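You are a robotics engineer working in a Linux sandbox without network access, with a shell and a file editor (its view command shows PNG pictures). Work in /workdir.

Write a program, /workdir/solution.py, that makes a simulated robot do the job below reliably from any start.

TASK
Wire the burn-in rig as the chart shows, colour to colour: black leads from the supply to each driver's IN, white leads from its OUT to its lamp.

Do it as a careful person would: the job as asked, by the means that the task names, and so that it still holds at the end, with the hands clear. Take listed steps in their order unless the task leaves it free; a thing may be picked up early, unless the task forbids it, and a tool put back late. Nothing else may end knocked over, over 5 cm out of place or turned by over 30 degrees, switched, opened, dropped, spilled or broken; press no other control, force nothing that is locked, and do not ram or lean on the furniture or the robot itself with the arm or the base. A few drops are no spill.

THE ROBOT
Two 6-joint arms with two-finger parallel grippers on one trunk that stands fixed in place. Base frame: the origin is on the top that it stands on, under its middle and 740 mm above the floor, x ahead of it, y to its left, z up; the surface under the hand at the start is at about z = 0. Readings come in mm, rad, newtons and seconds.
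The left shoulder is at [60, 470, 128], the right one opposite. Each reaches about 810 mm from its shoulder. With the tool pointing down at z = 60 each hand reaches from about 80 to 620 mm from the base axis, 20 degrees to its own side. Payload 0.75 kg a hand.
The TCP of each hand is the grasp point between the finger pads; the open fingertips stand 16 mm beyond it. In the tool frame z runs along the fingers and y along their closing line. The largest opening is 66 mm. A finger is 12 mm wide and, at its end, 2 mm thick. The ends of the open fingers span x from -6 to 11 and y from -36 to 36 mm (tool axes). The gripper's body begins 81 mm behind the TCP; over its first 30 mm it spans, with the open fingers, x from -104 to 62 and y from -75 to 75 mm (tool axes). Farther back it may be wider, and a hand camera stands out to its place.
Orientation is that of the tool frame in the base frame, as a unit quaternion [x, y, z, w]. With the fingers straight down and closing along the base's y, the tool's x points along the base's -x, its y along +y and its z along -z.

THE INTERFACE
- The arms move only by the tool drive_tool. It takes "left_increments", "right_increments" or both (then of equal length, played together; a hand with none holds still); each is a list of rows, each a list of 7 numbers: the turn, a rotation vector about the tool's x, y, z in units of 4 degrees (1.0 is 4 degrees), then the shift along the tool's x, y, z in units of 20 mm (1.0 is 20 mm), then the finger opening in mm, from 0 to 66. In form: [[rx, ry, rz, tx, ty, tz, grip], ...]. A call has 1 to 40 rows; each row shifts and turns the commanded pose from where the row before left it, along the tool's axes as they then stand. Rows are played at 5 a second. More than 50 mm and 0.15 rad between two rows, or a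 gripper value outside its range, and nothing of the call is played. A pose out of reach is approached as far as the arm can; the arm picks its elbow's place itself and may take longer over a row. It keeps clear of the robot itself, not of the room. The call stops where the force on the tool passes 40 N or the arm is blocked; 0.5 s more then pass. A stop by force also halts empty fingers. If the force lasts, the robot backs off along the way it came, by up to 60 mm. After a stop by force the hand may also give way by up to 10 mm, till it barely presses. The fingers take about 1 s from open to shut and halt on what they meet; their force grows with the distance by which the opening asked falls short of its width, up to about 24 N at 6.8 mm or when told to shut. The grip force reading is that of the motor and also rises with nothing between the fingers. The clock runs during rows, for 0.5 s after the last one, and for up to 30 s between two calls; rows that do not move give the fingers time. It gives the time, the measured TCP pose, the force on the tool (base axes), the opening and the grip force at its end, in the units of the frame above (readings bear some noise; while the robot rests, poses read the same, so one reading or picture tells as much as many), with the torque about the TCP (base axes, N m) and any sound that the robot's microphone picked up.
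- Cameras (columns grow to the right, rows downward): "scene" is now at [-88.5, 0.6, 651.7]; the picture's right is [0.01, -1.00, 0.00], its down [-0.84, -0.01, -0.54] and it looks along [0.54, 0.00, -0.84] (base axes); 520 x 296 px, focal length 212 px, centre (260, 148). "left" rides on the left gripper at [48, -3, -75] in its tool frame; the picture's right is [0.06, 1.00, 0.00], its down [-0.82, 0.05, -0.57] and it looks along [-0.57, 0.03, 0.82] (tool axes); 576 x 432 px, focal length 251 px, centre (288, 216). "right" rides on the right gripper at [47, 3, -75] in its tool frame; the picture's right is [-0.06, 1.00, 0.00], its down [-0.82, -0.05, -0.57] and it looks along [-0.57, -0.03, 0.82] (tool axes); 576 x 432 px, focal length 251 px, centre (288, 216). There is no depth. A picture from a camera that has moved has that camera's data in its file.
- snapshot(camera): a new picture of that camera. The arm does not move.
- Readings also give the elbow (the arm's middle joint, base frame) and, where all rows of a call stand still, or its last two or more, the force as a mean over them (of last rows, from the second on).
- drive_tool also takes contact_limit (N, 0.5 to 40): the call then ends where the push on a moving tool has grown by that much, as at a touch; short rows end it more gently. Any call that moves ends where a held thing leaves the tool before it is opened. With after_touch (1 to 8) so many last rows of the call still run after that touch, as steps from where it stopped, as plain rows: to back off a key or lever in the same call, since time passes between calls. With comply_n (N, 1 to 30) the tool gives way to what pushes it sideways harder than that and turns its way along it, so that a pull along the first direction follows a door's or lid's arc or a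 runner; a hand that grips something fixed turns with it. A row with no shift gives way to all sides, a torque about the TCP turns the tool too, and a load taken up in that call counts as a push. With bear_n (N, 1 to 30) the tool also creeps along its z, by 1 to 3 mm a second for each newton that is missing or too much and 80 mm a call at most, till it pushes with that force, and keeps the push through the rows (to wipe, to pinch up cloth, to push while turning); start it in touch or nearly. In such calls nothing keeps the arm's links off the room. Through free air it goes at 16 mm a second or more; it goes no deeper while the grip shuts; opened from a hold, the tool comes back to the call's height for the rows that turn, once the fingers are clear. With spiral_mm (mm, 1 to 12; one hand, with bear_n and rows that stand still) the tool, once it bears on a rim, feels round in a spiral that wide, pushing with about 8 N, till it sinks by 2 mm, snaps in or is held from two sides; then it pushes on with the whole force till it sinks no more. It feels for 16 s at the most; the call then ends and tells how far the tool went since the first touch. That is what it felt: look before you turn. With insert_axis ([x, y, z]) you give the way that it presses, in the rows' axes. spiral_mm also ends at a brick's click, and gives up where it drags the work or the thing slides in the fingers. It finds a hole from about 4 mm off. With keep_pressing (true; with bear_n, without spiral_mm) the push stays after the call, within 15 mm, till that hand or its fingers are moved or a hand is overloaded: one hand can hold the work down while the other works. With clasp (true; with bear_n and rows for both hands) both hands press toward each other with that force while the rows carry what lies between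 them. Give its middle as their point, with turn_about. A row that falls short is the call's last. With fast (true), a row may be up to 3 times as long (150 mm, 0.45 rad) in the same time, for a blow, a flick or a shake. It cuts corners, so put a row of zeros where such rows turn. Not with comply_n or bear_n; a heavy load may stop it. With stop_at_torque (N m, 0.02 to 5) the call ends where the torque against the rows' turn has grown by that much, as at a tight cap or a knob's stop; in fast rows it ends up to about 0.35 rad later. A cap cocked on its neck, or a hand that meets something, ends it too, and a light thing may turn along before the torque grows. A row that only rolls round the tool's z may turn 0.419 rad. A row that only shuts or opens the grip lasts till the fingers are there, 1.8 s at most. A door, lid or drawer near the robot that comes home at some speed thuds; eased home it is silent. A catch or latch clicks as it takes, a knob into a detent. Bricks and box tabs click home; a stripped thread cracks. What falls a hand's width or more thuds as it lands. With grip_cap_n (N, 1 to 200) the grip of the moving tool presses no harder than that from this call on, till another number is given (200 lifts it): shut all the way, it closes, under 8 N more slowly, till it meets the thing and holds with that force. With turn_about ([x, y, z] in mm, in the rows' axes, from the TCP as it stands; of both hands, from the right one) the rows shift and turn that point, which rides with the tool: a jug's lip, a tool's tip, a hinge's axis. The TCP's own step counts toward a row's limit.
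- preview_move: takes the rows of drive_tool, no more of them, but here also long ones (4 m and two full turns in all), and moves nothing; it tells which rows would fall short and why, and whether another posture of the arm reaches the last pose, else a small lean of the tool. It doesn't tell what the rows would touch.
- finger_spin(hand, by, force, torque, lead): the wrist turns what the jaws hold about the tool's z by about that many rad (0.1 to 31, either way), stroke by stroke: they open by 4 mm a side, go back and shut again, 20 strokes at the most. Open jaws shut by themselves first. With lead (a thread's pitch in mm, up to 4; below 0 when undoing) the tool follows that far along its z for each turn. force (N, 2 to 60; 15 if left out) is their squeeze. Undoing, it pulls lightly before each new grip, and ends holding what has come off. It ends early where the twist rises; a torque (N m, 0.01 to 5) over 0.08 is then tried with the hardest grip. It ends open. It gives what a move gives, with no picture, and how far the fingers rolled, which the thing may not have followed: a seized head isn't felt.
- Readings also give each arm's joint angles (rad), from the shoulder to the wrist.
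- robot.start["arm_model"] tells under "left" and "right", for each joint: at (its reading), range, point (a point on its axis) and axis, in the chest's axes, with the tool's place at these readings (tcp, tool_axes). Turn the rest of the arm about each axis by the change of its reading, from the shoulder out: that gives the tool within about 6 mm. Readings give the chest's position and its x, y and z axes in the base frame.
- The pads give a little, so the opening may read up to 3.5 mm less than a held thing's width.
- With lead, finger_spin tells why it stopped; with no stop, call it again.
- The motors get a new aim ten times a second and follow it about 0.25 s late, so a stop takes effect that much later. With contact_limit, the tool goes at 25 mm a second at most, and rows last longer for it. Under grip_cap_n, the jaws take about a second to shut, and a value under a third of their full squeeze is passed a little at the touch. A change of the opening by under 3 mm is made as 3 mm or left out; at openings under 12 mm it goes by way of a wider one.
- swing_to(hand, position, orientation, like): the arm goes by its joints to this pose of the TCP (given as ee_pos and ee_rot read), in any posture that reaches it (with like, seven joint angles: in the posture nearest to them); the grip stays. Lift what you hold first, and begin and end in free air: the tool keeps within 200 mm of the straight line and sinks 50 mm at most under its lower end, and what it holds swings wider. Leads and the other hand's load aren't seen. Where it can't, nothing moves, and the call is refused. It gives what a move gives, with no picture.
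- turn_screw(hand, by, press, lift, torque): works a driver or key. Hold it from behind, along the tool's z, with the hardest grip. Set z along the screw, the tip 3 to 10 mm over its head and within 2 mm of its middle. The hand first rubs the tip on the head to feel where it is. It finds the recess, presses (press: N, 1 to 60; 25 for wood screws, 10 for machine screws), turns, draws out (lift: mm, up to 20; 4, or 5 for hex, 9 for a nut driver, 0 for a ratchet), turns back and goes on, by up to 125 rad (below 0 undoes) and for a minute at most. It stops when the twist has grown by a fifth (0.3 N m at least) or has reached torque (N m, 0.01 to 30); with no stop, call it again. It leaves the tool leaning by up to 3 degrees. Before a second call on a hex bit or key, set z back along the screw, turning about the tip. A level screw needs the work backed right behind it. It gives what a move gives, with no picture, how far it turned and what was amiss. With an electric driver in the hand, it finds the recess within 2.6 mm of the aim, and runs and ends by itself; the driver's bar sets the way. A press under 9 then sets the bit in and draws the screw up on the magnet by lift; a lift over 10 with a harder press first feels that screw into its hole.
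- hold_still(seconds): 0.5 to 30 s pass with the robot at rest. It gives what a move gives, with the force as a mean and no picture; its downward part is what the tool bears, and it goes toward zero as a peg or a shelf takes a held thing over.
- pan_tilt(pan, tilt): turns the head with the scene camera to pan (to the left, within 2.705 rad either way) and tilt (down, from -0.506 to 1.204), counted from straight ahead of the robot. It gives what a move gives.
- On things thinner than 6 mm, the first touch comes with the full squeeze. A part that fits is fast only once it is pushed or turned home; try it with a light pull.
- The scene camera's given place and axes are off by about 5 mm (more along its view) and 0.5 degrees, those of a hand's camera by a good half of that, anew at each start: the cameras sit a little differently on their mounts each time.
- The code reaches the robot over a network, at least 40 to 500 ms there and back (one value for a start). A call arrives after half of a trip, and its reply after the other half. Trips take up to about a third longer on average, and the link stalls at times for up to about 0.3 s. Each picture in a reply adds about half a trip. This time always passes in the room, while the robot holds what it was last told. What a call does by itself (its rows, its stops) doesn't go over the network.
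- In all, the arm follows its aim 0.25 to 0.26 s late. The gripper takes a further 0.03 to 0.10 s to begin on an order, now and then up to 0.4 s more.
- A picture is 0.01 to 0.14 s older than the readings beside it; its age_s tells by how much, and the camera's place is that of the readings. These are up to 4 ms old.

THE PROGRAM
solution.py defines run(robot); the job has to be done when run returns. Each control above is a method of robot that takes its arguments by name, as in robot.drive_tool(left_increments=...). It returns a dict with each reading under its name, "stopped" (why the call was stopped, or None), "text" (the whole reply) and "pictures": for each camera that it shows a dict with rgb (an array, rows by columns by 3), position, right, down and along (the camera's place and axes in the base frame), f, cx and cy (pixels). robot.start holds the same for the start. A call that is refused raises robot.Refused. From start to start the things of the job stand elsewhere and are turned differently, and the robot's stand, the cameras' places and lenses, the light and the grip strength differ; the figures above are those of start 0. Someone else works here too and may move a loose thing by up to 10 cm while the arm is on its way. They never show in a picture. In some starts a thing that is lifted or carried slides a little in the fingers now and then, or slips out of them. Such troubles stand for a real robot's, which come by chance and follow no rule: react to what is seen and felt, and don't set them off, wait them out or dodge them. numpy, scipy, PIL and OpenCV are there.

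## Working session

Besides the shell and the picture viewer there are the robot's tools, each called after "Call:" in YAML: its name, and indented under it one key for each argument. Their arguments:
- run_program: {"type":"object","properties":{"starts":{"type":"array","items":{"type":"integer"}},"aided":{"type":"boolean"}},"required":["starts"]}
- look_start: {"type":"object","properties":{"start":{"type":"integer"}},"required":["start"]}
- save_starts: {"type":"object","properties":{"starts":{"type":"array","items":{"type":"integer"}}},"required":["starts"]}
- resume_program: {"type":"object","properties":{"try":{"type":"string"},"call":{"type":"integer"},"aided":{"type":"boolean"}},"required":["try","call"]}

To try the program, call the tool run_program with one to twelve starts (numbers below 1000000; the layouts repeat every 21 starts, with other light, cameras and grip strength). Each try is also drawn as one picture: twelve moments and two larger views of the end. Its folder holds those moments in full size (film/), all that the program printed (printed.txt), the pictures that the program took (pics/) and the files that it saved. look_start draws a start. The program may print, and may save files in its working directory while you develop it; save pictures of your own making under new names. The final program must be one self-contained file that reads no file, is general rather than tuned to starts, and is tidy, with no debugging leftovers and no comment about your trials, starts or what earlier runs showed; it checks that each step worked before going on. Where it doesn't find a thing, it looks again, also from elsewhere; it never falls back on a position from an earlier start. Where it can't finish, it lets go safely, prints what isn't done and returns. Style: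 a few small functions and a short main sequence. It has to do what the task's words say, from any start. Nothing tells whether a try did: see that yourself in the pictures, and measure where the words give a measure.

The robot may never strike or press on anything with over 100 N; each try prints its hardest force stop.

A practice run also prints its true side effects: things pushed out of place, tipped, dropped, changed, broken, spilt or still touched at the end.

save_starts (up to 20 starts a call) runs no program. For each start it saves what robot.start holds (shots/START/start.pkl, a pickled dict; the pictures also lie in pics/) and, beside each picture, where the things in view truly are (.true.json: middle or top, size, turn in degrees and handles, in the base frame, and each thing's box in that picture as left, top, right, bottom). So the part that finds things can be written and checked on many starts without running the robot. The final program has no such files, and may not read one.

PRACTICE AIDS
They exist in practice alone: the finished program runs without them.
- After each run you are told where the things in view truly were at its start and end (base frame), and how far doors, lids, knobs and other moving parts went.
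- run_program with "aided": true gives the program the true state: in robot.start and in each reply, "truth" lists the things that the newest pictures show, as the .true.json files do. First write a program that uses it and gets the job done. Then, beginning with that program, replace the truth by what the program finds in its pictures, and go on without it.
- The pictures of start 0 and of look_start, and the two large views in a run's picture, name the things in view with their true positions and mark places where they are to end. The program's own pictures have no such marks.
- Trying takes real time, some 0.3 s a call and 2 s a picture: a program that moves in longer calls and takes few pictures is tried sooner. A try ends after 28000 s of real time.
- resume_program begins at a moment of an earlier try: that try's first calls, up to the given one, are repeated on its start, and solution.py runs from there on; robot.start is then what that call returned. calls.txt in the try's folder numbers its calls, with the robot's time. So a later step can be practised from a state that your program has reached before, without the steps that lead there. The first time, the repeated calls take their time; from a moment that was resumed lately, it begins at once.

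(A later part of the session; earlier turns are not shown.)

View /workdir/dev/m0.png

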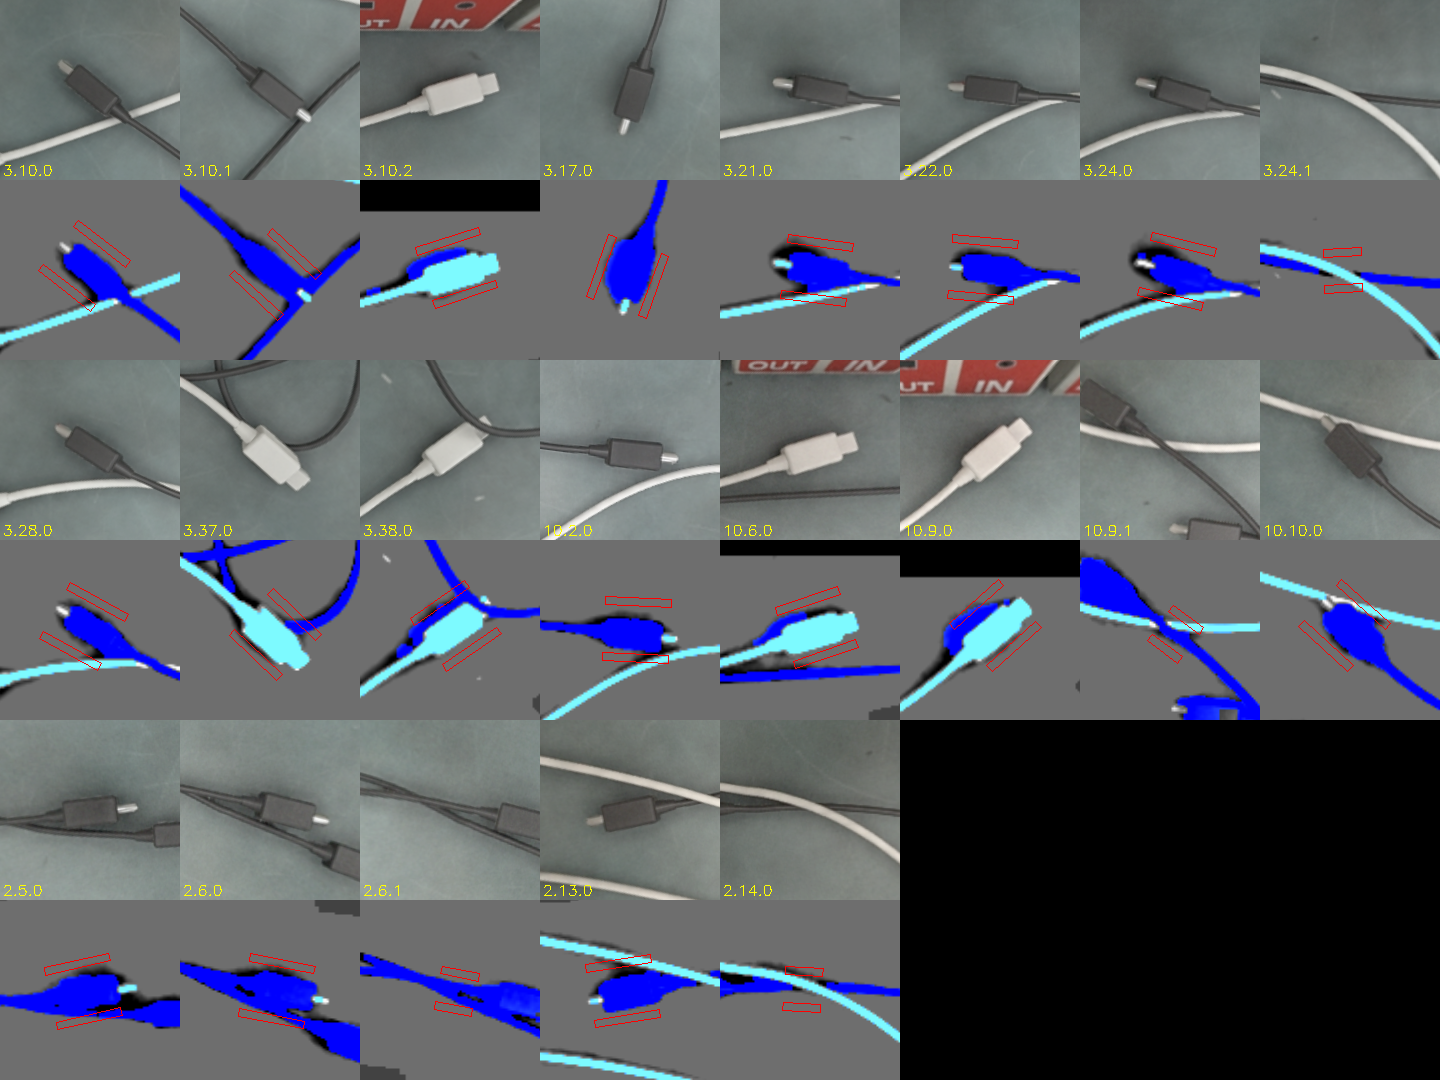

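```bash
cd /workdir && cat > dev/stats.py <<'E'
import re,glob,sys,collections,numpy as np
H=collections.defaultdict(list); Z=[]
for f in [f for r in sys.argv[1:] for f in glob.glob(f'/workdir/runs/{r}*/detail.txt')]:
    for l in open(f):
        w=l.split()
        if l.startswith('  job'): key=(w[3],abs(float(w[w.index('lean')+1])),'shift' if 'shift' in l else 'carry'); kind=w[2]; first=True
        if l.startswith('   held'): H[key].append((float(w[1]),float(re.search(r'\[([^]]*)\]',l).group(1).split()[2])))
        if l.startswith('   in hand'): z=float(re.findall(r'\[([^]]*)\]',l)[1].split()[2]); gap=float(w[w.index('gap')+1])
        if l.startswith('   press') and first: Z.append((kind,z,gap,w[1]=='True')); first=False
for k in sorted(H):
    v=np.array(H[k]); print(k,len(v),'gaps',np.sort(v[:,0]).tolist() if len(v)<16 else np.percentile(v[:,0],[0,5,25,50,95,100]).round(1).tolist(),'dz',np.percentile(v[:,1],[5,50,95]).round(1).tolist())
for kind in('black','white'):
    print(kind,[(lo,sum(z[3] for z in Z if z[0]==kind and z[2]>12 and lo<=z[1]<lo+1),sum(1 for z in Z if z[0]==kind and z[2]>12 and lo<=z[1]<lo+1)) for lo in range(6,17)])
E
python3 dev/stats.py 019 023; grep -B12 -A1 "passed its limit" runs/023_start1/fine.txt | head -16 | cut -c1-150
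```

```text
('cable', 0.0, 'shift') 89 gaps [0.0, 0.2, 1.6, 2.0, 4.0, 4.7] dz [-0.5, 1.7, 3.4]
('cable', 12.0, 'shift') 7 gaps [2.1, 2.3, 2.5, 2.6, 2.6, 2.8, 2.9] dz [0.6, 2.1, 3.2]
('cable', 22.0, 'shift') 2 gaps [2.3, 2.6] dz [4.2, 4.6, 4.9]
('cable', 32.0, 'shift') 1 gaps [3.0] dz [6.9, 6.9, 6.9]
('plug', 0.0, 'carry') 178 gaps [10.8, 11.0, 12.7, 12.8, 13.1, 13.1] dz [-1.3, 0.4, 2.5]
('plug', 0.0, 'shift') 51 gaps [11.0, 11.0, 12.7, 12.8, 13.0, 14.5] dz [-0.8, 0.5, 1.7]
('plug', 6.0, 'carry') 4 gaps [12.8, 12.9, 12.9, 12.9] dz [-1.3, 0.8, 2.6]
('plug', 11.0, 'carry') 5 gaps [12.9, 12.9, 13.0, 13.1, 13.1] dz [-2.7, -0.4, 1.9]
('plug', 12.0, 'shift') 8 gaps [11.0, 12.8, 12.9, 12.9, 13.0, 13.2, 13.3, 13.8] dz [0.8, 2.2, 4.0]
('plug', 22.0, 'shift') 2 gaps [14.4, 14.6] dz [3.5, 4.0, 4.6]
('plug', 32.0, 'shift') 6 gaps [0.0, 0.0, 0.0, 0.0, 0.0, 0.0] dz [5.0, 7.4, 9.2]
black [(6, 0, 0), (7, 0, 0), (8, 4, 4), (9, 7, 7), (10, 17, 17), (11, 27, 27), (12, 21, 21), (13, 12, 13), (14, 3, 4), (15, 0, 0), (16, 1, 1)]
white [(6, 0, 0), (7, 4, 4), (8, 6, 7), (9, 13, 14), (10, 25, 25), (11, 17, 17), (12, 7, 7), (13, 0, 0), (14, 2, 2), (15, 0, 0), (16, 0, 0)]
  job r black cable [ -61.5 -215.4  104. ] lean 0.0 -> shift [-294.6 -191.7   34.8    0. ]
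     481.5 look_closely r [ -62.1 -217.3   98.6  104.4   -0.2   -0.2] 66.0 [-5.1, -4.3, -0.1]  
   close [0.5 0.1 0. ]
     482.6 take_hold r [ -61.3 -218.3   86.9  103.7    0.1   -0.1] 13.5 [0.1, 1.1, 3.6]  
     484.2 take_hold r [ -62.  -218.3   30.1  104.3   -0.1   -0. ] 13.5 [0.7, 0.9, 3.2]  
     485.2 take_hold r [ -62.5 -218.1   30.2  103.7   -0.     0.3] 13.5 [-5.5, -4.2, -3.0]  
     486.2 take_hold r [ -59.2 -218.2   33.9  104.3   -0.4   -0.1] 13.5 [-1.8, -1.6, -3.4]  
     487.2 take_hold r [ -60.7 -216.3   31.7  104.     0.3   -0.3] 13.5 [1.2, 1.4, 3.1]  
     489.2 take_hold r [ -60.7 -217.7   14.7  104.1   -0.    -0.1] 13.9 [0.2, -2.0, 9.6]  
     490.2 take_hold r [ -60.7 -217.7   14.7  104.1   -0.    -0.1] 13.9 [2.2, 1.8, 1.8]  
     492.2 take_hold r [ -61.1 -217.5   14.8  104.2   -0.    -0.1] 1.7 [0.8, 0.3, 0.4]  
   held 1.7 off [-0.6 -0.3 -0.5  0.2 -0.  -0.1]
     496.8 do r [-295.4 -190.3   29.    34.8    0.2    0.6] 1.7 [-1.0, -1.6, 5.5]  stopped in row 19 (right hand): the force on the tool passed its li
  TROUBLE in drive : the right arm did not get there: stopped in row 19 (right hand): the force on the tool passed its limit at 44 N (the readings are
     501.6 do r [ -60.2 -217.7   14.3  104.4   -0.3    0.6] 1.7 [1.2, 1.8, 9.0]  
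```

```bash
cd /workdir && wc -l parts/* && cat parts/a_base.py parts/b_arm.py
```

```text
  131 parts/a_base.py
  186 parts/b_arm.py
  163 parts/c_rig.py
  145 parts/d_bench.py
   54 parts/e_fit.py
  192 parts/f_plan.py
  220 parts/g_act.py
 1091 total
"""Wires the burn-in rig: finds the sockets and the leads with the cameras, then seats one plug after another.

Lengths are in mm. Places are given in the rig's frame: x runs into the sockets, y along them, z up from the bench.
A stance is the place of a hand with its yaw, pitch and roll in degrees; at zero the fingers point straight down.
"""
from collections import namedtuple
from contextlib import suppress
from itertools import product

import cv2
import numpy as np
from scipy.optimize import least_squares
from scipy.spatial.transform import Rotation

Kind = namedtuple("Kind", "name shade cable tip")
BLACK = Kind("black", -1, 270, 22.5)
WHITE = Kind("white", 1, 330, 22.0)
OUTLINE = (12.4, 6.7, 5.6)
RELIEF = 22.0

SOCKET_Y = (403, 319, 249, 207, 159, 117, 63, 21, -21, -63, -117, -159, -207, -249, -319, -403)
SOCKETS = np.array([[0, y, 36.0] for y in SOCKET_Y])
BACKS = SOCKETS[:, :2] - [35, 0]
TAKES = [BLACK if abs(y) in (21, 63, 117, 207) else WHITE for y in SOCKET_Y]
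HUES = {"red": 0, "yellow": 48, "green": 140, "blue": 220}
DOWN = np.diag([-1.0, 1.0, -1.0])


class Trouble(Exception):
    """A step did not work out."""


# Geometry

def spin(vector):
    return cv2.Rodrigues(np.asarray(vector, float))[0]


def turn_of(matrix):
    return Rotation.from_matrix(matrix).as_rotvec()


def frame(position, rotation=np.eye(3)):
    out = np.eye(4)
    out[:3, :3], out[:3, 3] = rotation, position
    return out


def carry(pose, points):
    return np.asarray(points, float) @ pose[:3, :3].T + pose[:3, 3]


def axes_of(yaw, pitch=0.0, roll=0.0):
    return Rotation.from_euler("ZYX", [yaw, -pitch, roll], degrees=True).as_matrix()


def pose_of(stance):
    return frame(stance[:3], axes_of(*stance[3:]) @ DOWN)


def stance_of(pose, about=0.0):
    yaw, pitch, roll = Rotation.from_matrix(pose[:3, :3] @ DOWN).as_euler("ZYX", degrees=True)
    return np.r_[pose[:3, 3], wrap(yaw, about), -pitch, roll]


def excess(value):
    return np.clip(value, 0, None)


def norm(vectors):
    return np.linalg.norm(vectors, axis=-1)


def unit(vectors):
    return vectors / norm(vectors)[..., None]


def towards(degrees):
    return np.stack([np.cos(np.radians(degrees)), np.sin(np.radians(degrees))], -1)


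def bearing(vectors):
    return np.degrees(np.arctan2(vectors[..., 1], vectors[..., 0]))


def wrap(degrees, about=0.0):
    return (degrees - about + 180) % 360 - 180 + about


def grid(*ranges):
    return np.stack(np.meshgrid(*ranges, indexing="ij"), -1).reshape(-1, len(ranges)).astype(float)


def lay(places, points):
    """Points of a thing's own plane, for each of its places (x, y, heading)."""
    places, points = np.asarray(places, float)[..., None, :], np.asarray(points, float)
    return places[..., :2] + points[:, :1] * towards(places[..., 2]) + points[:, 1:2] * towards(places[..., 2] + 90)


def sample(image, pixels):
    pixels = np.asarray(pixels, np.float32)
    count = pixels.size // 2
    padded = np.resize(pixels, (count // 1024 + 1, 1024, 2))
    values = cv2.remap(image, padded, None, cv2.INTER_LINEAR)
    return values.reshape(-1, *image.shape[2:])[:count].reshape(pixels.shape[:-1] + image.shape[2:])


class View:
    def __init__(self, picture):
        self.rgb, self.f = picture["rgb"], picture["f"]
        self.centre = np.array([picture["cx"], picture["cy"]]) - 0.5
        self.pose = frame(picture["position"], np.column_stack([picture["right"], picture["down"], picture["along"]]))
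        self.joints = self.gap = self.tool = None

    def pixels(self, points):
        local = (np.asarray(points, float) - self.pose[:3, 3]) @ self.pose[:3, :3]
        return local[..., :2] / np.maximum(local[..., 2:], 1e-3) * self.f + self.centre

    def rays(self, pixels):
        flat = (np.asarray(pixels, float) - self.centre) / self.f
        return unit(np.concatenate([flat, np.ones_like(flat[..., :1])], -1)) @ self.pose[:3, :3].T

    def weights(self):
        """How much each pixel tells of the bench: most straight below, nothing where the fingers are."""
        rows, columns = self.rgb.shape[:2]
        rays = self.rays(np.dstack(np.meshgrid(np.arange(1.5, columns, 4), np.arange(1.5, rows, 4))))
        lens, local = carry(np.linalg.inv(self.tool), self.pose[:3, 3]), rays @ self.tool[:3, :3]
        at_tips = lens + local * (16 - lens[2]) / local[..., 2:]
        free = (at_tips[..., 0] > 14) | (np.abs(at_tips[..., 1]) < self.gap / 2 - 4)
        steep = excess(-rays[..., 2] - 0.55) ** 4 * (free & (local[..., 2] > 0))
        return cv2.resize(steep.astype(np.float32), (columns, rows), interpolation=cv2.INTER_NEAREST)


# The arms

class Arm:
    """An arm with its camera. Its readings are corrected by the fitted offsets of the joints, and its commands
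    run ahead of the joints by the lag that weight, friction and push cause."""
    USED = [0, 1, 3, 4, 5, 6]
    SAG = np.radians([0, -1.1, -0.15, 0, -0.1, 0])
    FRICTION = np.radians([0.21, 1.05, 0.4, 0.26, 0.3, 0.3])
    STIFFNESS = np.array([130e3, 80e3, 300e3, 50e3, 120e3, 8e3])

    def __init__(self, robot, side):
        self.robot, self.side, self.sign = robot, side, 1 if side == "left" else -1
        model, chest = robot.start["arm_model"][side], np.array(robot.start["chest position"])
        axes, points, self.zero, self.limits = (np.array(model[key])[self.USED] for key in ("axis", "point", "at", "range"))
        self.axes, self.points = unit(axes), points + chest
        self.tool = frame(model["tcp"] + chest, Rotation.from_matrix(np.transpose(model["tool_axes"])).as_matrix())
        self.base, self.offsets, self.mount_error = np.eye(4), np.zeros(6), np.zeros(6)
        self.grip, self.heard = 66, ""
        self.take(robot.start)
        self.mount = np.linalg.inv(self.pose) @ View(robot.start["pictures"][side]).pose
        self.anchor()

    def take(self, reply):
        self.reply, self.gap = reply, reply[self.side + "_finger_gap"]
        read = frame(reply[self.side + "_ee_pos"], Rotation.from_quat(reply[self.side + "_ee_rot"]).as_matrix())
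        self.joints = self.inverse(self.base @ read, np.array(reply[self.side + "_joint angles"])[self.USED])

    def forward(self, joints):
        """The tool's pose and its Jacobian."""
        pose, screws = self.base, []
        for axis, point, angle in zip(self.axes, self.points, joints - self.zero):
            screws.append((pose[:3, :3] @ axis, carry(pose, point)))
            turn = spin(axis * angle)
            pose = pose @ frame(point - turn @ point, turn)
        pose = pose @ self.tool
        axes, points = np.array(screws).transpose(1, 0, 2)
        return pose, np.hstack([np.cross(axes, pose[:3, 3] - points), axes]).T

    def inverse(self, pose, joints):
        for _ in range(30):
            now, jacobian = self.forward(joints)
            error = np.r_[pose[:3, 3] - now[:3, 3], turn_of(pose[:3, :3] @ now[:3, :3].T)]
            step = np.linalg.lstsq(jacobian, error, rcond=None)[0]
            joints = joints + step * min(1.0, 0.4 / (np.abs(step).max() + 1e-12))
            if np.abs(step).max() < 1e-4:
                return joints
        raise Trouble("a pose is out of reach")

    @property
    def pose(self):
        return self.forward(self.joints + self.offsets)[0]

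    @property
    def stance(self):
        return stance_of(self.pose, self.sign * np.degrees(self.joints[5] - self.joints[0]))

    @property
    def foot(self):
        return carry(self.base, self.points[0])[:2]

    def swivel(self, places):
        """The first joint's angle in degrees for a hand at these places."""
        return -self.sign * bearing(places[..., :2] - self.foot)

    def station(self, ahead, aside, height, yaw=0, pitch=0):
        """A stance given from the robot's base, toward this arm's side."""
        return np.r_[carry(self.base, [ahead, self.sign * aside, height]), self.sign * yaw, pitch, 0]

    def above(self, spot):
        """A stance from which to look at a spot (x, y, yaw) closely."""
        out = spot[:2] - self.foot
        return np.r_[self.foot + unit(out) * np.clip(norm(out), 190, 555), 100, spot[2], 0, 0]

    def path(self, start, goal, step):
        """Stances on the straight way, bent round the arm's own foot."""
        change = goal - start
        stances = np.linspace(start, goal, int(max(norm(change[:3]) / step, norm(change[3:]) * 5 / max(step, 35))) + 2)
        out = stances[:, :2] - self.foot
        nearest = min(200, *norm(out[[0, -1]]))
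        stances[:, :2] = self.foot + unit(out) * np.maximum(norm(out), nearest)[:, None]
        return stances[1:]

    def reaches(self, stance):
        swivel = self.swivel(stance)
        seed = np.radians([swivel, 20, 90, 0, 75, swivel + self.sign * stance[3]])
        try:
            joints = self.inverse(pose_of(stance), seed)
        except Trouble:
            return False
        spare = np.minimum(joints - self.limits[:, 0], self.limits[:, 1] - joints)
        return joints[2] > 0.5 and spare.min() > 0.12 and norm(stance[:2] - self.foot) > 165

    def locate(self, view):
        view.tool = self.forward(view.joints + self.offsets)[0]
        view.pose = view.tool @ self.mount @ frame(self.mount_error[:3], spin(self.mount_error[3:]))
        return view

    def look(self):
        view = View(self.robot.snapshot(camera=self.side)["pictures"][self.side])
        view.joints = self.inverse(self.base @ view.pose @ np.linalg.inv(self.mount), self.joints)
        view.gap = self.gap
        return self.locate(view)

    def order(self, control, **arguments):
        try:
            self.take(getattr(self.robot, control)(**arguments))
        except self.robot.Refused as refusal:
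            raise Trouble(f"the {self.side} arm refused: {refusal}") from refusal
        self.heard += str(self.reply.get("heard"))

    def anchor(self):
        """Makes the commanded pose a known one again."""
        aim, place = self.forward(self.joints)[0], self.reply[self.side + "_ee_pos"]
        self.order("swing_to", hand=self.side, position=place, orientation=self.reply[self.side + "_ee_rot"])
        self.aim, self.bias = aim, self.SAG.copy()

    def aims(self, stances, push=(0, 0, 0)):
        """The poses to command so that the hand passes through these stances, pushing with that force."""
        joints, lead, aims = self.joints + self.offsets, np.zeros(6), []
        for stance in stances:
            before, joints = joints, self.inverse(pose_of(stance), joints)
            lead = np.clip(lead + (joints - before) / np.radians(0.1), -1, 1)
            give = push @ self.forward(joints)[1][:3] / self.STIFFNESS
            aims.append(self.forward(joints - self.offsets + self.bias + lead * self.FRICTION + give)[0])
        return aims

    def rows(self, aims, scale=1):
        rows = []
        for before, aim in zip([self.aim, *aims], aims):
            step = np.linalg.inv(before) @ aim
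            turn = turn_of(step[:3, :3])
            count = int(max(norm(step[:3, 3]) / 45, norm(turn) / 0.14) / scale) + 1
            rows += [[*np.degrees(turn) / count / 4, *spin(-turn * k / count) @ step[:3, 3] / count / 20, self.grip]
                     for k in range(count)]
        return np.reshape(rows, (-1, 7)).tolist()

    def drive(self, aims, rest=1):
        rows = self.rows(aims) + [[0, 0, 0, 0, 0, 0, self.grip]] * rest
        self.aim = [self.aim, *aims][-1]
        for first in range(0, len(rows), 40):
            self.order("drive_tool", **{self.side + "_increments": rows[first:first + 40]})
            if self.reply["stopped"] or "short" in self.reply["text"]:
                self.aim, self.bias = self.forward(self.joints)[0], np.zeros(6)
                raise Trouble(f"the {self.side} arm did not get there: {self.reply['stopped'] or 'it fell short'}")

    def way(self, goals, step):
        return np.vstack([self.path(*leg, step) for leg in zip([self.stance, *goals], goals)])

    def gets_through(self, *goals):
        """Whether the robot itself finds this way within reach and clear of its own body."""
        try:
            rows = self.rows(self.aims(self.way(goals, 160)), scale=6)
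            return "short" not in self.robot.preview_move(**{self.side + "_increments": rows})["text"]
        except (Trouble, self.robot.Refused):
            return False

    def move(self, *goals, step=35, push=(0, 0, 0), rest=1):
        self.drive(self.aims(self.way(goals, step), push), rest)
        if norm(self.stance - goals[-1]) > 30:
            raise Trouble(f"the {self.side} arm is held up")

    def settle(self, goal, tolerance=1.0, step=10):
        self.move(goal, step=step)
        for _ in range(8):
            if norm((self.stance - goal)[:3]) < tolerance:
                break
            self.move(goal)
            behind = self.inverse(pose_of(goal), self.joints) - self.offsets - self.joints
            self.bias += 0.5 * np.clip(behind, -0.02, 0.02)

    def ease(self):
        self.move(self.stance)

    def fingers(self, opening, rest=5):
        self.grip = opening
        self.drive([], rest)

    @property
    def home(self):
        return self.station(250, 420, 300)

    def park(self):
        self.grip = 66
        self.move(self.home)
```

```bash
cd /workdir && cat parts/c_rig.py parts/d_bench.py
```

```text
# The rig

def colour_masks(rgb):
    hue, vivid, value = cv2.split(cv2.cvtColor(cv2.GaussianBlur(rgb, (0, 0), 0.7) / np.float32(255), cv2.COLOR_RGB2HSV))
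    return {name: np.uint8((vivid > 0.42) & (value > 0.14) & (abs(wrap(hue - own)) < 20)) for name, own in HUES.items()}


def find_holes(rgb):
    """The panel's colour and the pixel of each dark, convex spot inside a coloured area."""
    found, value = [], rgb.max(2).astype(float)
    for colour, mask in colour_masks(rgb).items():
        outlines, tree = cv2.findContours(mask, cv2.RETR_CCOMP, cv2.CHAIN_APPROX_NONE)
        for outline, links in zip(outlines, tree[0] if outlines else []):
            area = cv2.contourArea(outline)
            if links[3] < 0 or not 12 < area < 1200 or area < 0.9 * cv2.contourArea(cv2.convexHull(outline)):
                continue
            spot = cv2.drawContours(np.zeros_like(mask), [outline], -1, 1, -1)
            around = np.median(value[cv2.dilate(spot, np.ones((5, 5))) > spot])
            if value[spot > 0].min() < 0.6 * around:
                moments = cv2.moments(np.clip(0.8 * around - value, 0, None) * spot)
                found.append((colour, np.array([moments["m10"], moments["m01"]]) / moments["m00"]))
    return found


def find_rig(robot):
    """The rig's place (x, y, yaw) before the robot and the colour of each socket, from the head's camera."""
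    panels = np.array([[0, y + dy, z] for y in SOCKET_Y for dy in (-11, 11) for z in (20, 46)])
    bare = np.array([[-9, y, 0] for y in SOCKET_Y] + [[0, s * y, 30] for y in (288, 361, 435) for s in (-1, 1)])
    spots = grid(range(330, 540, 4), range(-200, 200, 4), [0])
    for pan, tilt in ((0, 1.0), (0, 0.8), (0.2, 0.9), (-0.2, 0.9)):
        robot.pan_tilt(pan=pan, tilt=tilt)
        view = View(robot.snapshot(camera="scene")["pictures"]["scene"])
        masks, best = np.float32(np.dstack(list(colour_masks(view.rgb).values()))), (0, None, [])
        for yaw in np.arange(-12, 13, 1.5):
            seen = sample(masks, view.pixels(spots[:, None] + np.vstack([panels, bare]) @ axes_of(yaw).T))
            shares = seen[:, :len(panels)].reshape(len(spots), 16, 4, 4).mean(2)
            scores = shares.max(2).sum(1) - 0.7 * seen[:, len(panels):].sum((1, 2))
            if scores.max() > best[0]:
                best = scores.max(), [*spots[scores.argmax(), :2], yaw], shares[scores.argmax()].argmax(1)
        if best[0] > 10 and len(set(zip(best[2], TAKES, map(role, SOCKET_Y)))) == 16:
            return best[1], [list(HUES)[number] for number in best[2]]
    raise Trouble("the rig is not to be seen")


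def role(y):
    return "supply" if abs(y) < 90 else "driver" if abs(y) < 280 else "lamp"


class Rig:
    """The rig, the arms placed in its frame, the sockets that hold a plug, and where their other plugs were left."""

    def __init__(self, robot, arms):
        self.arms, self.filled, self.left_at = arms, set(), {}
        place, self.colours = find_rig(robot)
        self.set_place(place)
        views = [(arm, view, find_holes(view.rgb)) for arm in arms for view in self.views_of_holes(arm)]
        for slack, within in ((0.2, 0.04), (0.04, 0.015), (0, 0.012)):
            misfits = self.calibrate([(arm, view, *self.match(arm.locate(view), holes, slack, within))
                                      for arm, view, holes in views], "soft_l1" if slack else "cauchy")
        if len(misfits) < 80 or np.median(np.abs(misfits)) > 0.6:
            raise Trouble("the sockets are not seen well enough")

    def set_place(self, place):
        self.place, base = place, np.linalg.inv(frame([*place[:2], 0], axes_of(place[2])))
        for arm in self.arms:
            arm.aim, arm.base = base @ np.linalg.inv(arm.base) @ arm.aim, base
        self.mast = base[:2, 3]
        self.robot_parts = [(self.mast, 40)] + [(arm.foot, 90) for arm in self.arms]

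    @staticmethod
    def views_of_holes(arm):
        for back, aside, height, yaw, pitch in ((150, 360, 130, 0, 10), (100, 300, 90, 35, 0), (100, 300, 90, -40, 0),
                                                (70, 230, 100, 0, -15), (220, 200, 70, 10, 30), (90, 130, 80, 40, 0),
                                                (90, 130, 80, -40, 0), (60, 60, 80, 0, 0), (200, 60, 130, 0, 10)):
            stance = np.array([-back, arm.sign * aside, height, yaw, pitch, 0])
            if arm.reaches(stance):
                arm.move(stance, rest=3)
                yield arm.look()
        arm.park()

    def match(self, view, holes, slack, within):
        """Sockets and their pixels, under the small turn of the camera that explains the most holes."""
        if not holes:
            return [], []
        pixels = np.array([pixel for _, pixel in holes])
        seen, wanted = view.rays(pixels), unit(SOCKETS - view.pose[:3, 3])
        alike = np.array([[colour == own for own in self.colours] for colour, _ in holes])
        turns = [np.cross(seen[i], wanted[j]) for i, j in np.argwhere(alike & (seen @ wanted.T > np.cos(slack)))]
        options = []
        for turn in [np.zeros(3)] + turns:
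            apart = np.where(alike, norm((seen @ spin(turn).T)[:, None] - wanted), 9)
            sockets = np.flatnonzero(apart.min(0) < within)
            options.append((len(sockets) - 3 * norm(turn), sockets, pixels[apart.argmin(0)[sockets]]))
        return max(options, key=lambda option: option[0])[1:]

    def calibrate(self, sightings, loss):
        """Fits the rig's place, the joints' offsets and the cameras' mounts; gives what is left over, in pixels."""
        spread = np.tile([0.03] * 6 + [3] * 3 + [0.006] * 3, 2)

        def misfits(values):
            self.set_place(values[:3])
            for arm, own in zip(self.arms, values[3:].reshape(2, 2, 6)):
                arm.offsets, arm.mount_error = own
            off = [(arm.locate(view).pixels(SOCKETS[sockets]) - pixels).ravel()
                   for arm, view, sockets, pixels in sightings if len(sockets) > 1]
            return np.concatenate([0.5 * values[3:] / spread] + off)

        guess = np.concatenate([self.place] + [np.r_[arm.offsets, arm.mount_error] for arm in self.arms])
        return misfits(least_squares(misfits, guess, loss=loss, x_scale=np.r_[10, 10, 1, spread], max_nfev=25).x)[24:]

    def partner(self, socket):
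        """The socket that the same lead has to go to."""
        return next(other for other in range(16) if other != socket
                    and (self.colours[other], TAKES[other]) == (self.colours[socket], TAKES[socket]))

    def empty(self, kind):
        return [socket for socket in range(16) if TAKES[socket] is kind and socket not in self.filled]

    def begun(self, kind):
        """The sockets of half wired leads, each with the place where the other plug should be."""
        return {socket: self.left_at.get(socket, BACKS[socket]) for socket in map(self.partner, self.empty(kind))
                if socket in self.filled}

    def near_loops(self, points, sockets, margin=10):
        """1 for points within the margin of the loops that these sockets' leads make, falling to 0 over 20 mm."""
        distance = np.full(points.shape[:-1], np.inf)
        for socket in sockets:
            one, other = SOCKET_Y[socket], SOCKET_Y[self.partner(socket)]
            radius = max(abs(one - other) / 2, 40)
            straight = 35 + TAKES[socket].cable / 2 - 1.6 * radius
            off = np.hypot(excess(-points[..., 0] - straight), points[..., 1] - (one + other) / 2)
            distance = np.minimum(distance, off - radius)
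        return np.clip(1 - (distance - margin) / 20, 0, 1)

    @property
    def due(self):
        """The kind of lead whose turn it is."""
        return BLACK if self.empty(BLACK) else WHITE

    @property
    def wired(self):
        return [socket for socket in self.filled if self.partner(socket) in self.filled]

    def name(self, socket):
        return f"the {self.colours[socket]} {role(SOCKET_Y[socket])}'s socket for the {TAKES[socket].name} lead"

    def blocks(self, stance, opening):
        """Whether a hand there would touch the rig, a seated plug or the robot itself."""
        up, across, out, side = grid(range(0, 97, 6), (0, 0.5, 1), (0, 1), (-1, 1)).T
        fingers = np.column_stack([-1 - 0.44 * up + across * (10 + 0.79 * up),
                                   side * (opening / 2 + out * np.minimum(1 + 0.56 * up, 31)), 16 - up])
        body = np.vstack([grid((-104, -60, 68), (-20, 20), [-90]), grid((-30, 0, 30), (-75, 75), [-81])])
        points = carry(pose_of(stance), np.vstack([fingers, body]))
        x, y, z = points.T
        at_plug = (np.abs(y[:, None] - SOCKETS[list(self.filled), 1]) < 10).any(1)
        at_robot = np.any([norm(points[:, :2] - place) < radius for place, radius in self.robot_parts], 0)
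        return any((x > -2) & (z < 58) | at_plug & (x > -45) & (z < 45) | at_robot)

    def allows(self, arm, route, opening):
        stances = [*route] + [stance for leg in zip(route, route[1:]) for stance in arm.path(*leg, 100)[:-1]]
        return all(not self.blocks(stance, opening) and arm.reaches(stance) for stance in stances)


# The leads

End = namedtuple("End", "kind plug course far socket")


class Bench:
    """The bench before the rig from above, a pixel to the mm: how much lighter than the bare top each spot is."""
    CORNER, SIZE = np.array([-680, -470]), (1360, 469)

    def __init__(self, views, rig):
        self.open = np.zeros(self.SIZE[::-1], np.float32)
        self.open[:, abs(np.arange(self.SIZE[0]) - self.pixels(rig.mast)[0]) < 560] = 1
        for place, radius in rig.robot_parts:
            cv2.circle(self.open, self.pixels(place).astype(int).tolist(), radius + 26, 0, -1)
        total = np.zeros((*self.open.shape, 4), np.float32)
        for view in views:
            self.add(view, total)
        self.seen = np.float32(total[..., 3] > 1e-6)
        ratios = cv2.GaussianBlur(total[..., :3] / np.maximum(total[..., 3:], 1e-6), (0, 0), 0.7)
        lighter, warmer = ratios.mean(2), cv2.GaussianBlur(ratios @ np.float32([1, -0.5, -0.5]), (0, 0), 1)
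        self.shows = {BLACK: np.clip((warmer - lighter - 0.22) / 0.22, 0, 1),
                      WHITE: np.clip((lighter + warmer / 2 - 0.18) / 0.2, 0, 1)}
        self.tinted = np.float32(warmer > 0.03)
        self.taken = cv2.morphologyEx(self.tinted * (np.maximum(*self.shows.values()) > 0.4), cv2.MORPH_OPEN, np.ones((3, 3)))

    def add(self, view, total):
        corners = grid((-20, 20), (-20, 20), [4]) + [*(view.pose[:2, 3] + 48 * view.pose[:2, 2]), 0]
        mapping = cv2.getPerspectiveTransform(np.float32(view.pixels(corners)), np.float32(self.pixels(corners)))
        trust = cv2.erode(cv2.warpPerspective(view.weights(), mapping, self.SIZE), np.ones((3, 3))) * self.open
        left, top, width, height = cv2.boundingRect(np.uint8(trust > 0))
        if width * height == 0:
            return
        window = np.s_[top:top + height, left:left + width]
        rgb, trust = np.float32(cv2.warpPerspective(view.rgb, mapping, self.SIZE)[window]), trust[window][..., None]
        small, known = rgb[::2, ::5], np.float32(trust[::2, ::5] > 0).repeat(3, 2)
        guessed = cv2.blur(small * known, (15, 25)) / np.maximum(cv2.blur(known, (15, 25)), 1e-6)
        bare = cv2.resize(cv2.medianBlur(np.where(known, small, guessed).astype(np.uint8), 21), (width, height))
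        total[window] += np.dstack([np.log((rgb + 4) / (np.float32(bare) + 4)) * trust, trust])

    @classmethod
    def pixels(cls, points):
        return np.asarray(points, float)[..., 1::-1] - cls.CORNER

    def at(self, image, points):
        return sample(image, self.pixels(points))

    def crowding(self, spots, grip, margin):
        """How much lies where the fingers come down and close, at each spot (x, y, yaw)."""
        aside = np.linspace(grip.width / 2 + margin, grip.opening / 2 + 4, 4)
        return self.at(self.taken, lay(spots, grid(range(-13, grip.nose, 2), np.r_[aside, -aside]))).mean(-1)

    def room(self, end):
        """An image of the distance to the nearest thing other than this lead."""
        free = np.uint8((self.taken == 0) & (self.seen > 0))
        bodies = [lay(end.plug, [[-18, 0], [14, 0]]), lay(end.course[-1], [[4, 0], [36, 0]])]
        cv2.polylines(free, [np.int32(self.pixels(end.course))], False, 1, 9)
        cv2.polylines(free, np.int32(self.pixels(bodies[:1 + (end.socket is None)])), False, 1, 24)
        return cv2.distanceTransform(free, cv2.DIST_L2, 3)

    def plug_likeness(self, kind, places):
        parts = ((1.0, grid(range(-11, 12, 3), (-5.5, -2, 2, 5.5))),
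                 (0.4, grid(range(-40, -14, 4), [0])),
                 (-0.5, grid(range(-12, 13, 4), (-11, 11))),
                 (-0.4, grid((-27, -24, -21), (-6.5, 6.5))),
                 (-0.3, grid((27, 30), (-5, -2, 2, 5))),
                 (0.2 * kind.shade, grid((17, 20), (-3.5, 3.5))))
        corners = self.at(self.shows[kind], lay(places, grid((-9, 9), (-5, 5)))).min(-1)
        return sum(worth * self.at(self.shows[kind], lay(places, points)).mean(-1) for worth, points in parts) \
            + 0.3 * corners - 0.7 - 0.2 * (kind is WHITE)

    def plugs(self, kind):
        """Places (x, y, heading of the tip) of whatever looks like a plug, with a score of 1 at the best."""
        thick = cv2.GaussianBlur(self.shows[kind], (0, 0), 5)
        peaks = np.argwhere((thick > 0.6) & (thick >= cv2.dilate(thick, np.ones((13, 13)))))
        found = []
        for peak in peaks + self.CORNER[::-1]:
            places = [*peak, 0] + grid(range(-8, 9, 2), range(-8, 9, 2), range(0, 360, 10))
            scores = self.plug_likeness(kind, places)
            ahead = np.abs(wrap(places[:, 2] - places[scores.argmax(), 2])) < 90
            for half in (ahead, ~ahead):
                near = places[half][scores[half].argmax()] + grid(*[np.arange(-2, 2.1, 0.5)] * 2, range(-8, 9, 2))
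                fine = self.plug_likeness(kind, near)
                found.append((fine.max(), near[fine >= fine.max() - 0.02].mean(0)))
        kept = []
        for score, place in sorted(found, key=lambda item: -item[0]):
            known = any(norm((place - other)[:2]) < 11 and abs(wrap(place[2] - other[2])) < 60 for _, other in kept)
            if score > 0.42 and not known and lay(place, [[-RELIEF, 0], [RELIEF, 0]])[:, 0].max() < 2:
                kept.append((score, place))
        return kept

    def trace(self, kind, plug):
        """The likeliest courses of the cable from a plug's back, in steps of 10 mm, and each one's cost so far."""
        shows = np.minimum(1.3 * cv2.GaussianBlur(self.shows[kind], (0, 0), 1.2), 1)
        paths = np.array([[[*lay(plug, [[-RELIEF, 0]])[0], plug[2] + 180, 0]]])
        for _ in range(kind.cable // 10):
            bends = np.tile([-20, -13, -8, -4, 0, 4, 8, 13, 20], len(paths))
            paths = paths.repeat(9, 0)
            last = paths[:, -1]
            step = 10 * towards(last[:, 2] + bends)
            miss = 1 - (self.at(shows, last[:, :2] + step) + self.at(shows, last[:, :2] + step / 2)) / 2
            after = last + np.column_stack([step, bends, miss + (bends / 20) ** 2])
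            order = after[:, 3].argsort()
            cells = np.round(after[order, :3] / [2.5, 2.5, 6]) @ [1, 1e3, 1e6]
            order = order[np.sort(np.unique(cells, return_index=True)[1])[:400]]
            paths = np.concatenate([paths[order], after[order, None]], 1)
        return paths

    def leads(self, kind, begun):
        """The loose ends of a kind; begun tells, for each socket of a half wired lead, where its other plug should be."""
        plugs, joins = self.plugs(kind), []
        for score, plug in plugs:
            paths = self.trace(kind, plug)
            tips, course = paths[:, -1], paths[0, :, :3]
            if score > 0.7:
                joins.append((30 - score, End(kind, plug, course, lay(course[-1], [[RELIEF, 0]])[0], None)))
            for other_score, other in plugs:
                off = tips[:, :2] - lay(other, [[-RELIEF, 0]])
                costs = tips[:, 3] + (off @ towards(other[2]) / 9) ** 2 + (off @ towards(other[2] + 90) / 4) ** 2 \
                    + (wrap(tips[:, 2] - other[2]) / 15) ** 2 + 4 * (2 - score - other_score)
                if costs.min() < 14:
                    joins.append((costs.min(), End(kind, plug, paths[costs.argmin(), :, :3], other[:2], None)))
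            for socket, expected in begun.items():
                chord = BACKS[socket] - paths[:, -11, :2]
                costs = paths[:, -11, 3] + ((norm(chord) - 88) / 14) ** 2 \
                    + (wrap(bearing(chord) - 0.6 * wrap(paths[:, -11, 2])) / 18) ** 2
                cost = 6 + min(costs.min(), 11) + 15 * (1 - score) + min(norm(plug[:2] - expected) / 30, 6)
                if cost < 28 and norm(plug[:2] - BACKS[socket]) < kind.cable + RELIEF + 10:
                    joins.append((cost, End(kind, plug, paths[costs.argmin(), :-10, :3], BACKS[socket], socket)))
        return pick_joins(joins)


def pick_joins(joins):
    """The cheapest joins that share no plug and no socket. A whole lead may be there from both of its ends."""
    def shared(one, other):
        plugs = [[end.plug[:2], end.far][:1 + (end.socket is None)] for end in (one, other)]
        pairs = [(i, j) for (i, a), (j, b) in product(*map(enumerate, plugs)) if norm(a - b) < 11]
        return one.socket == other.socket is not None or pairs and pairs != [(0, 1), (1, 0)]

    ends = []
    for _, end in sorted(joins, key=lambda join: join[0]):
        if not any(shared(end, other) for other in ends):
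            ends.append(end)
    return ends
```

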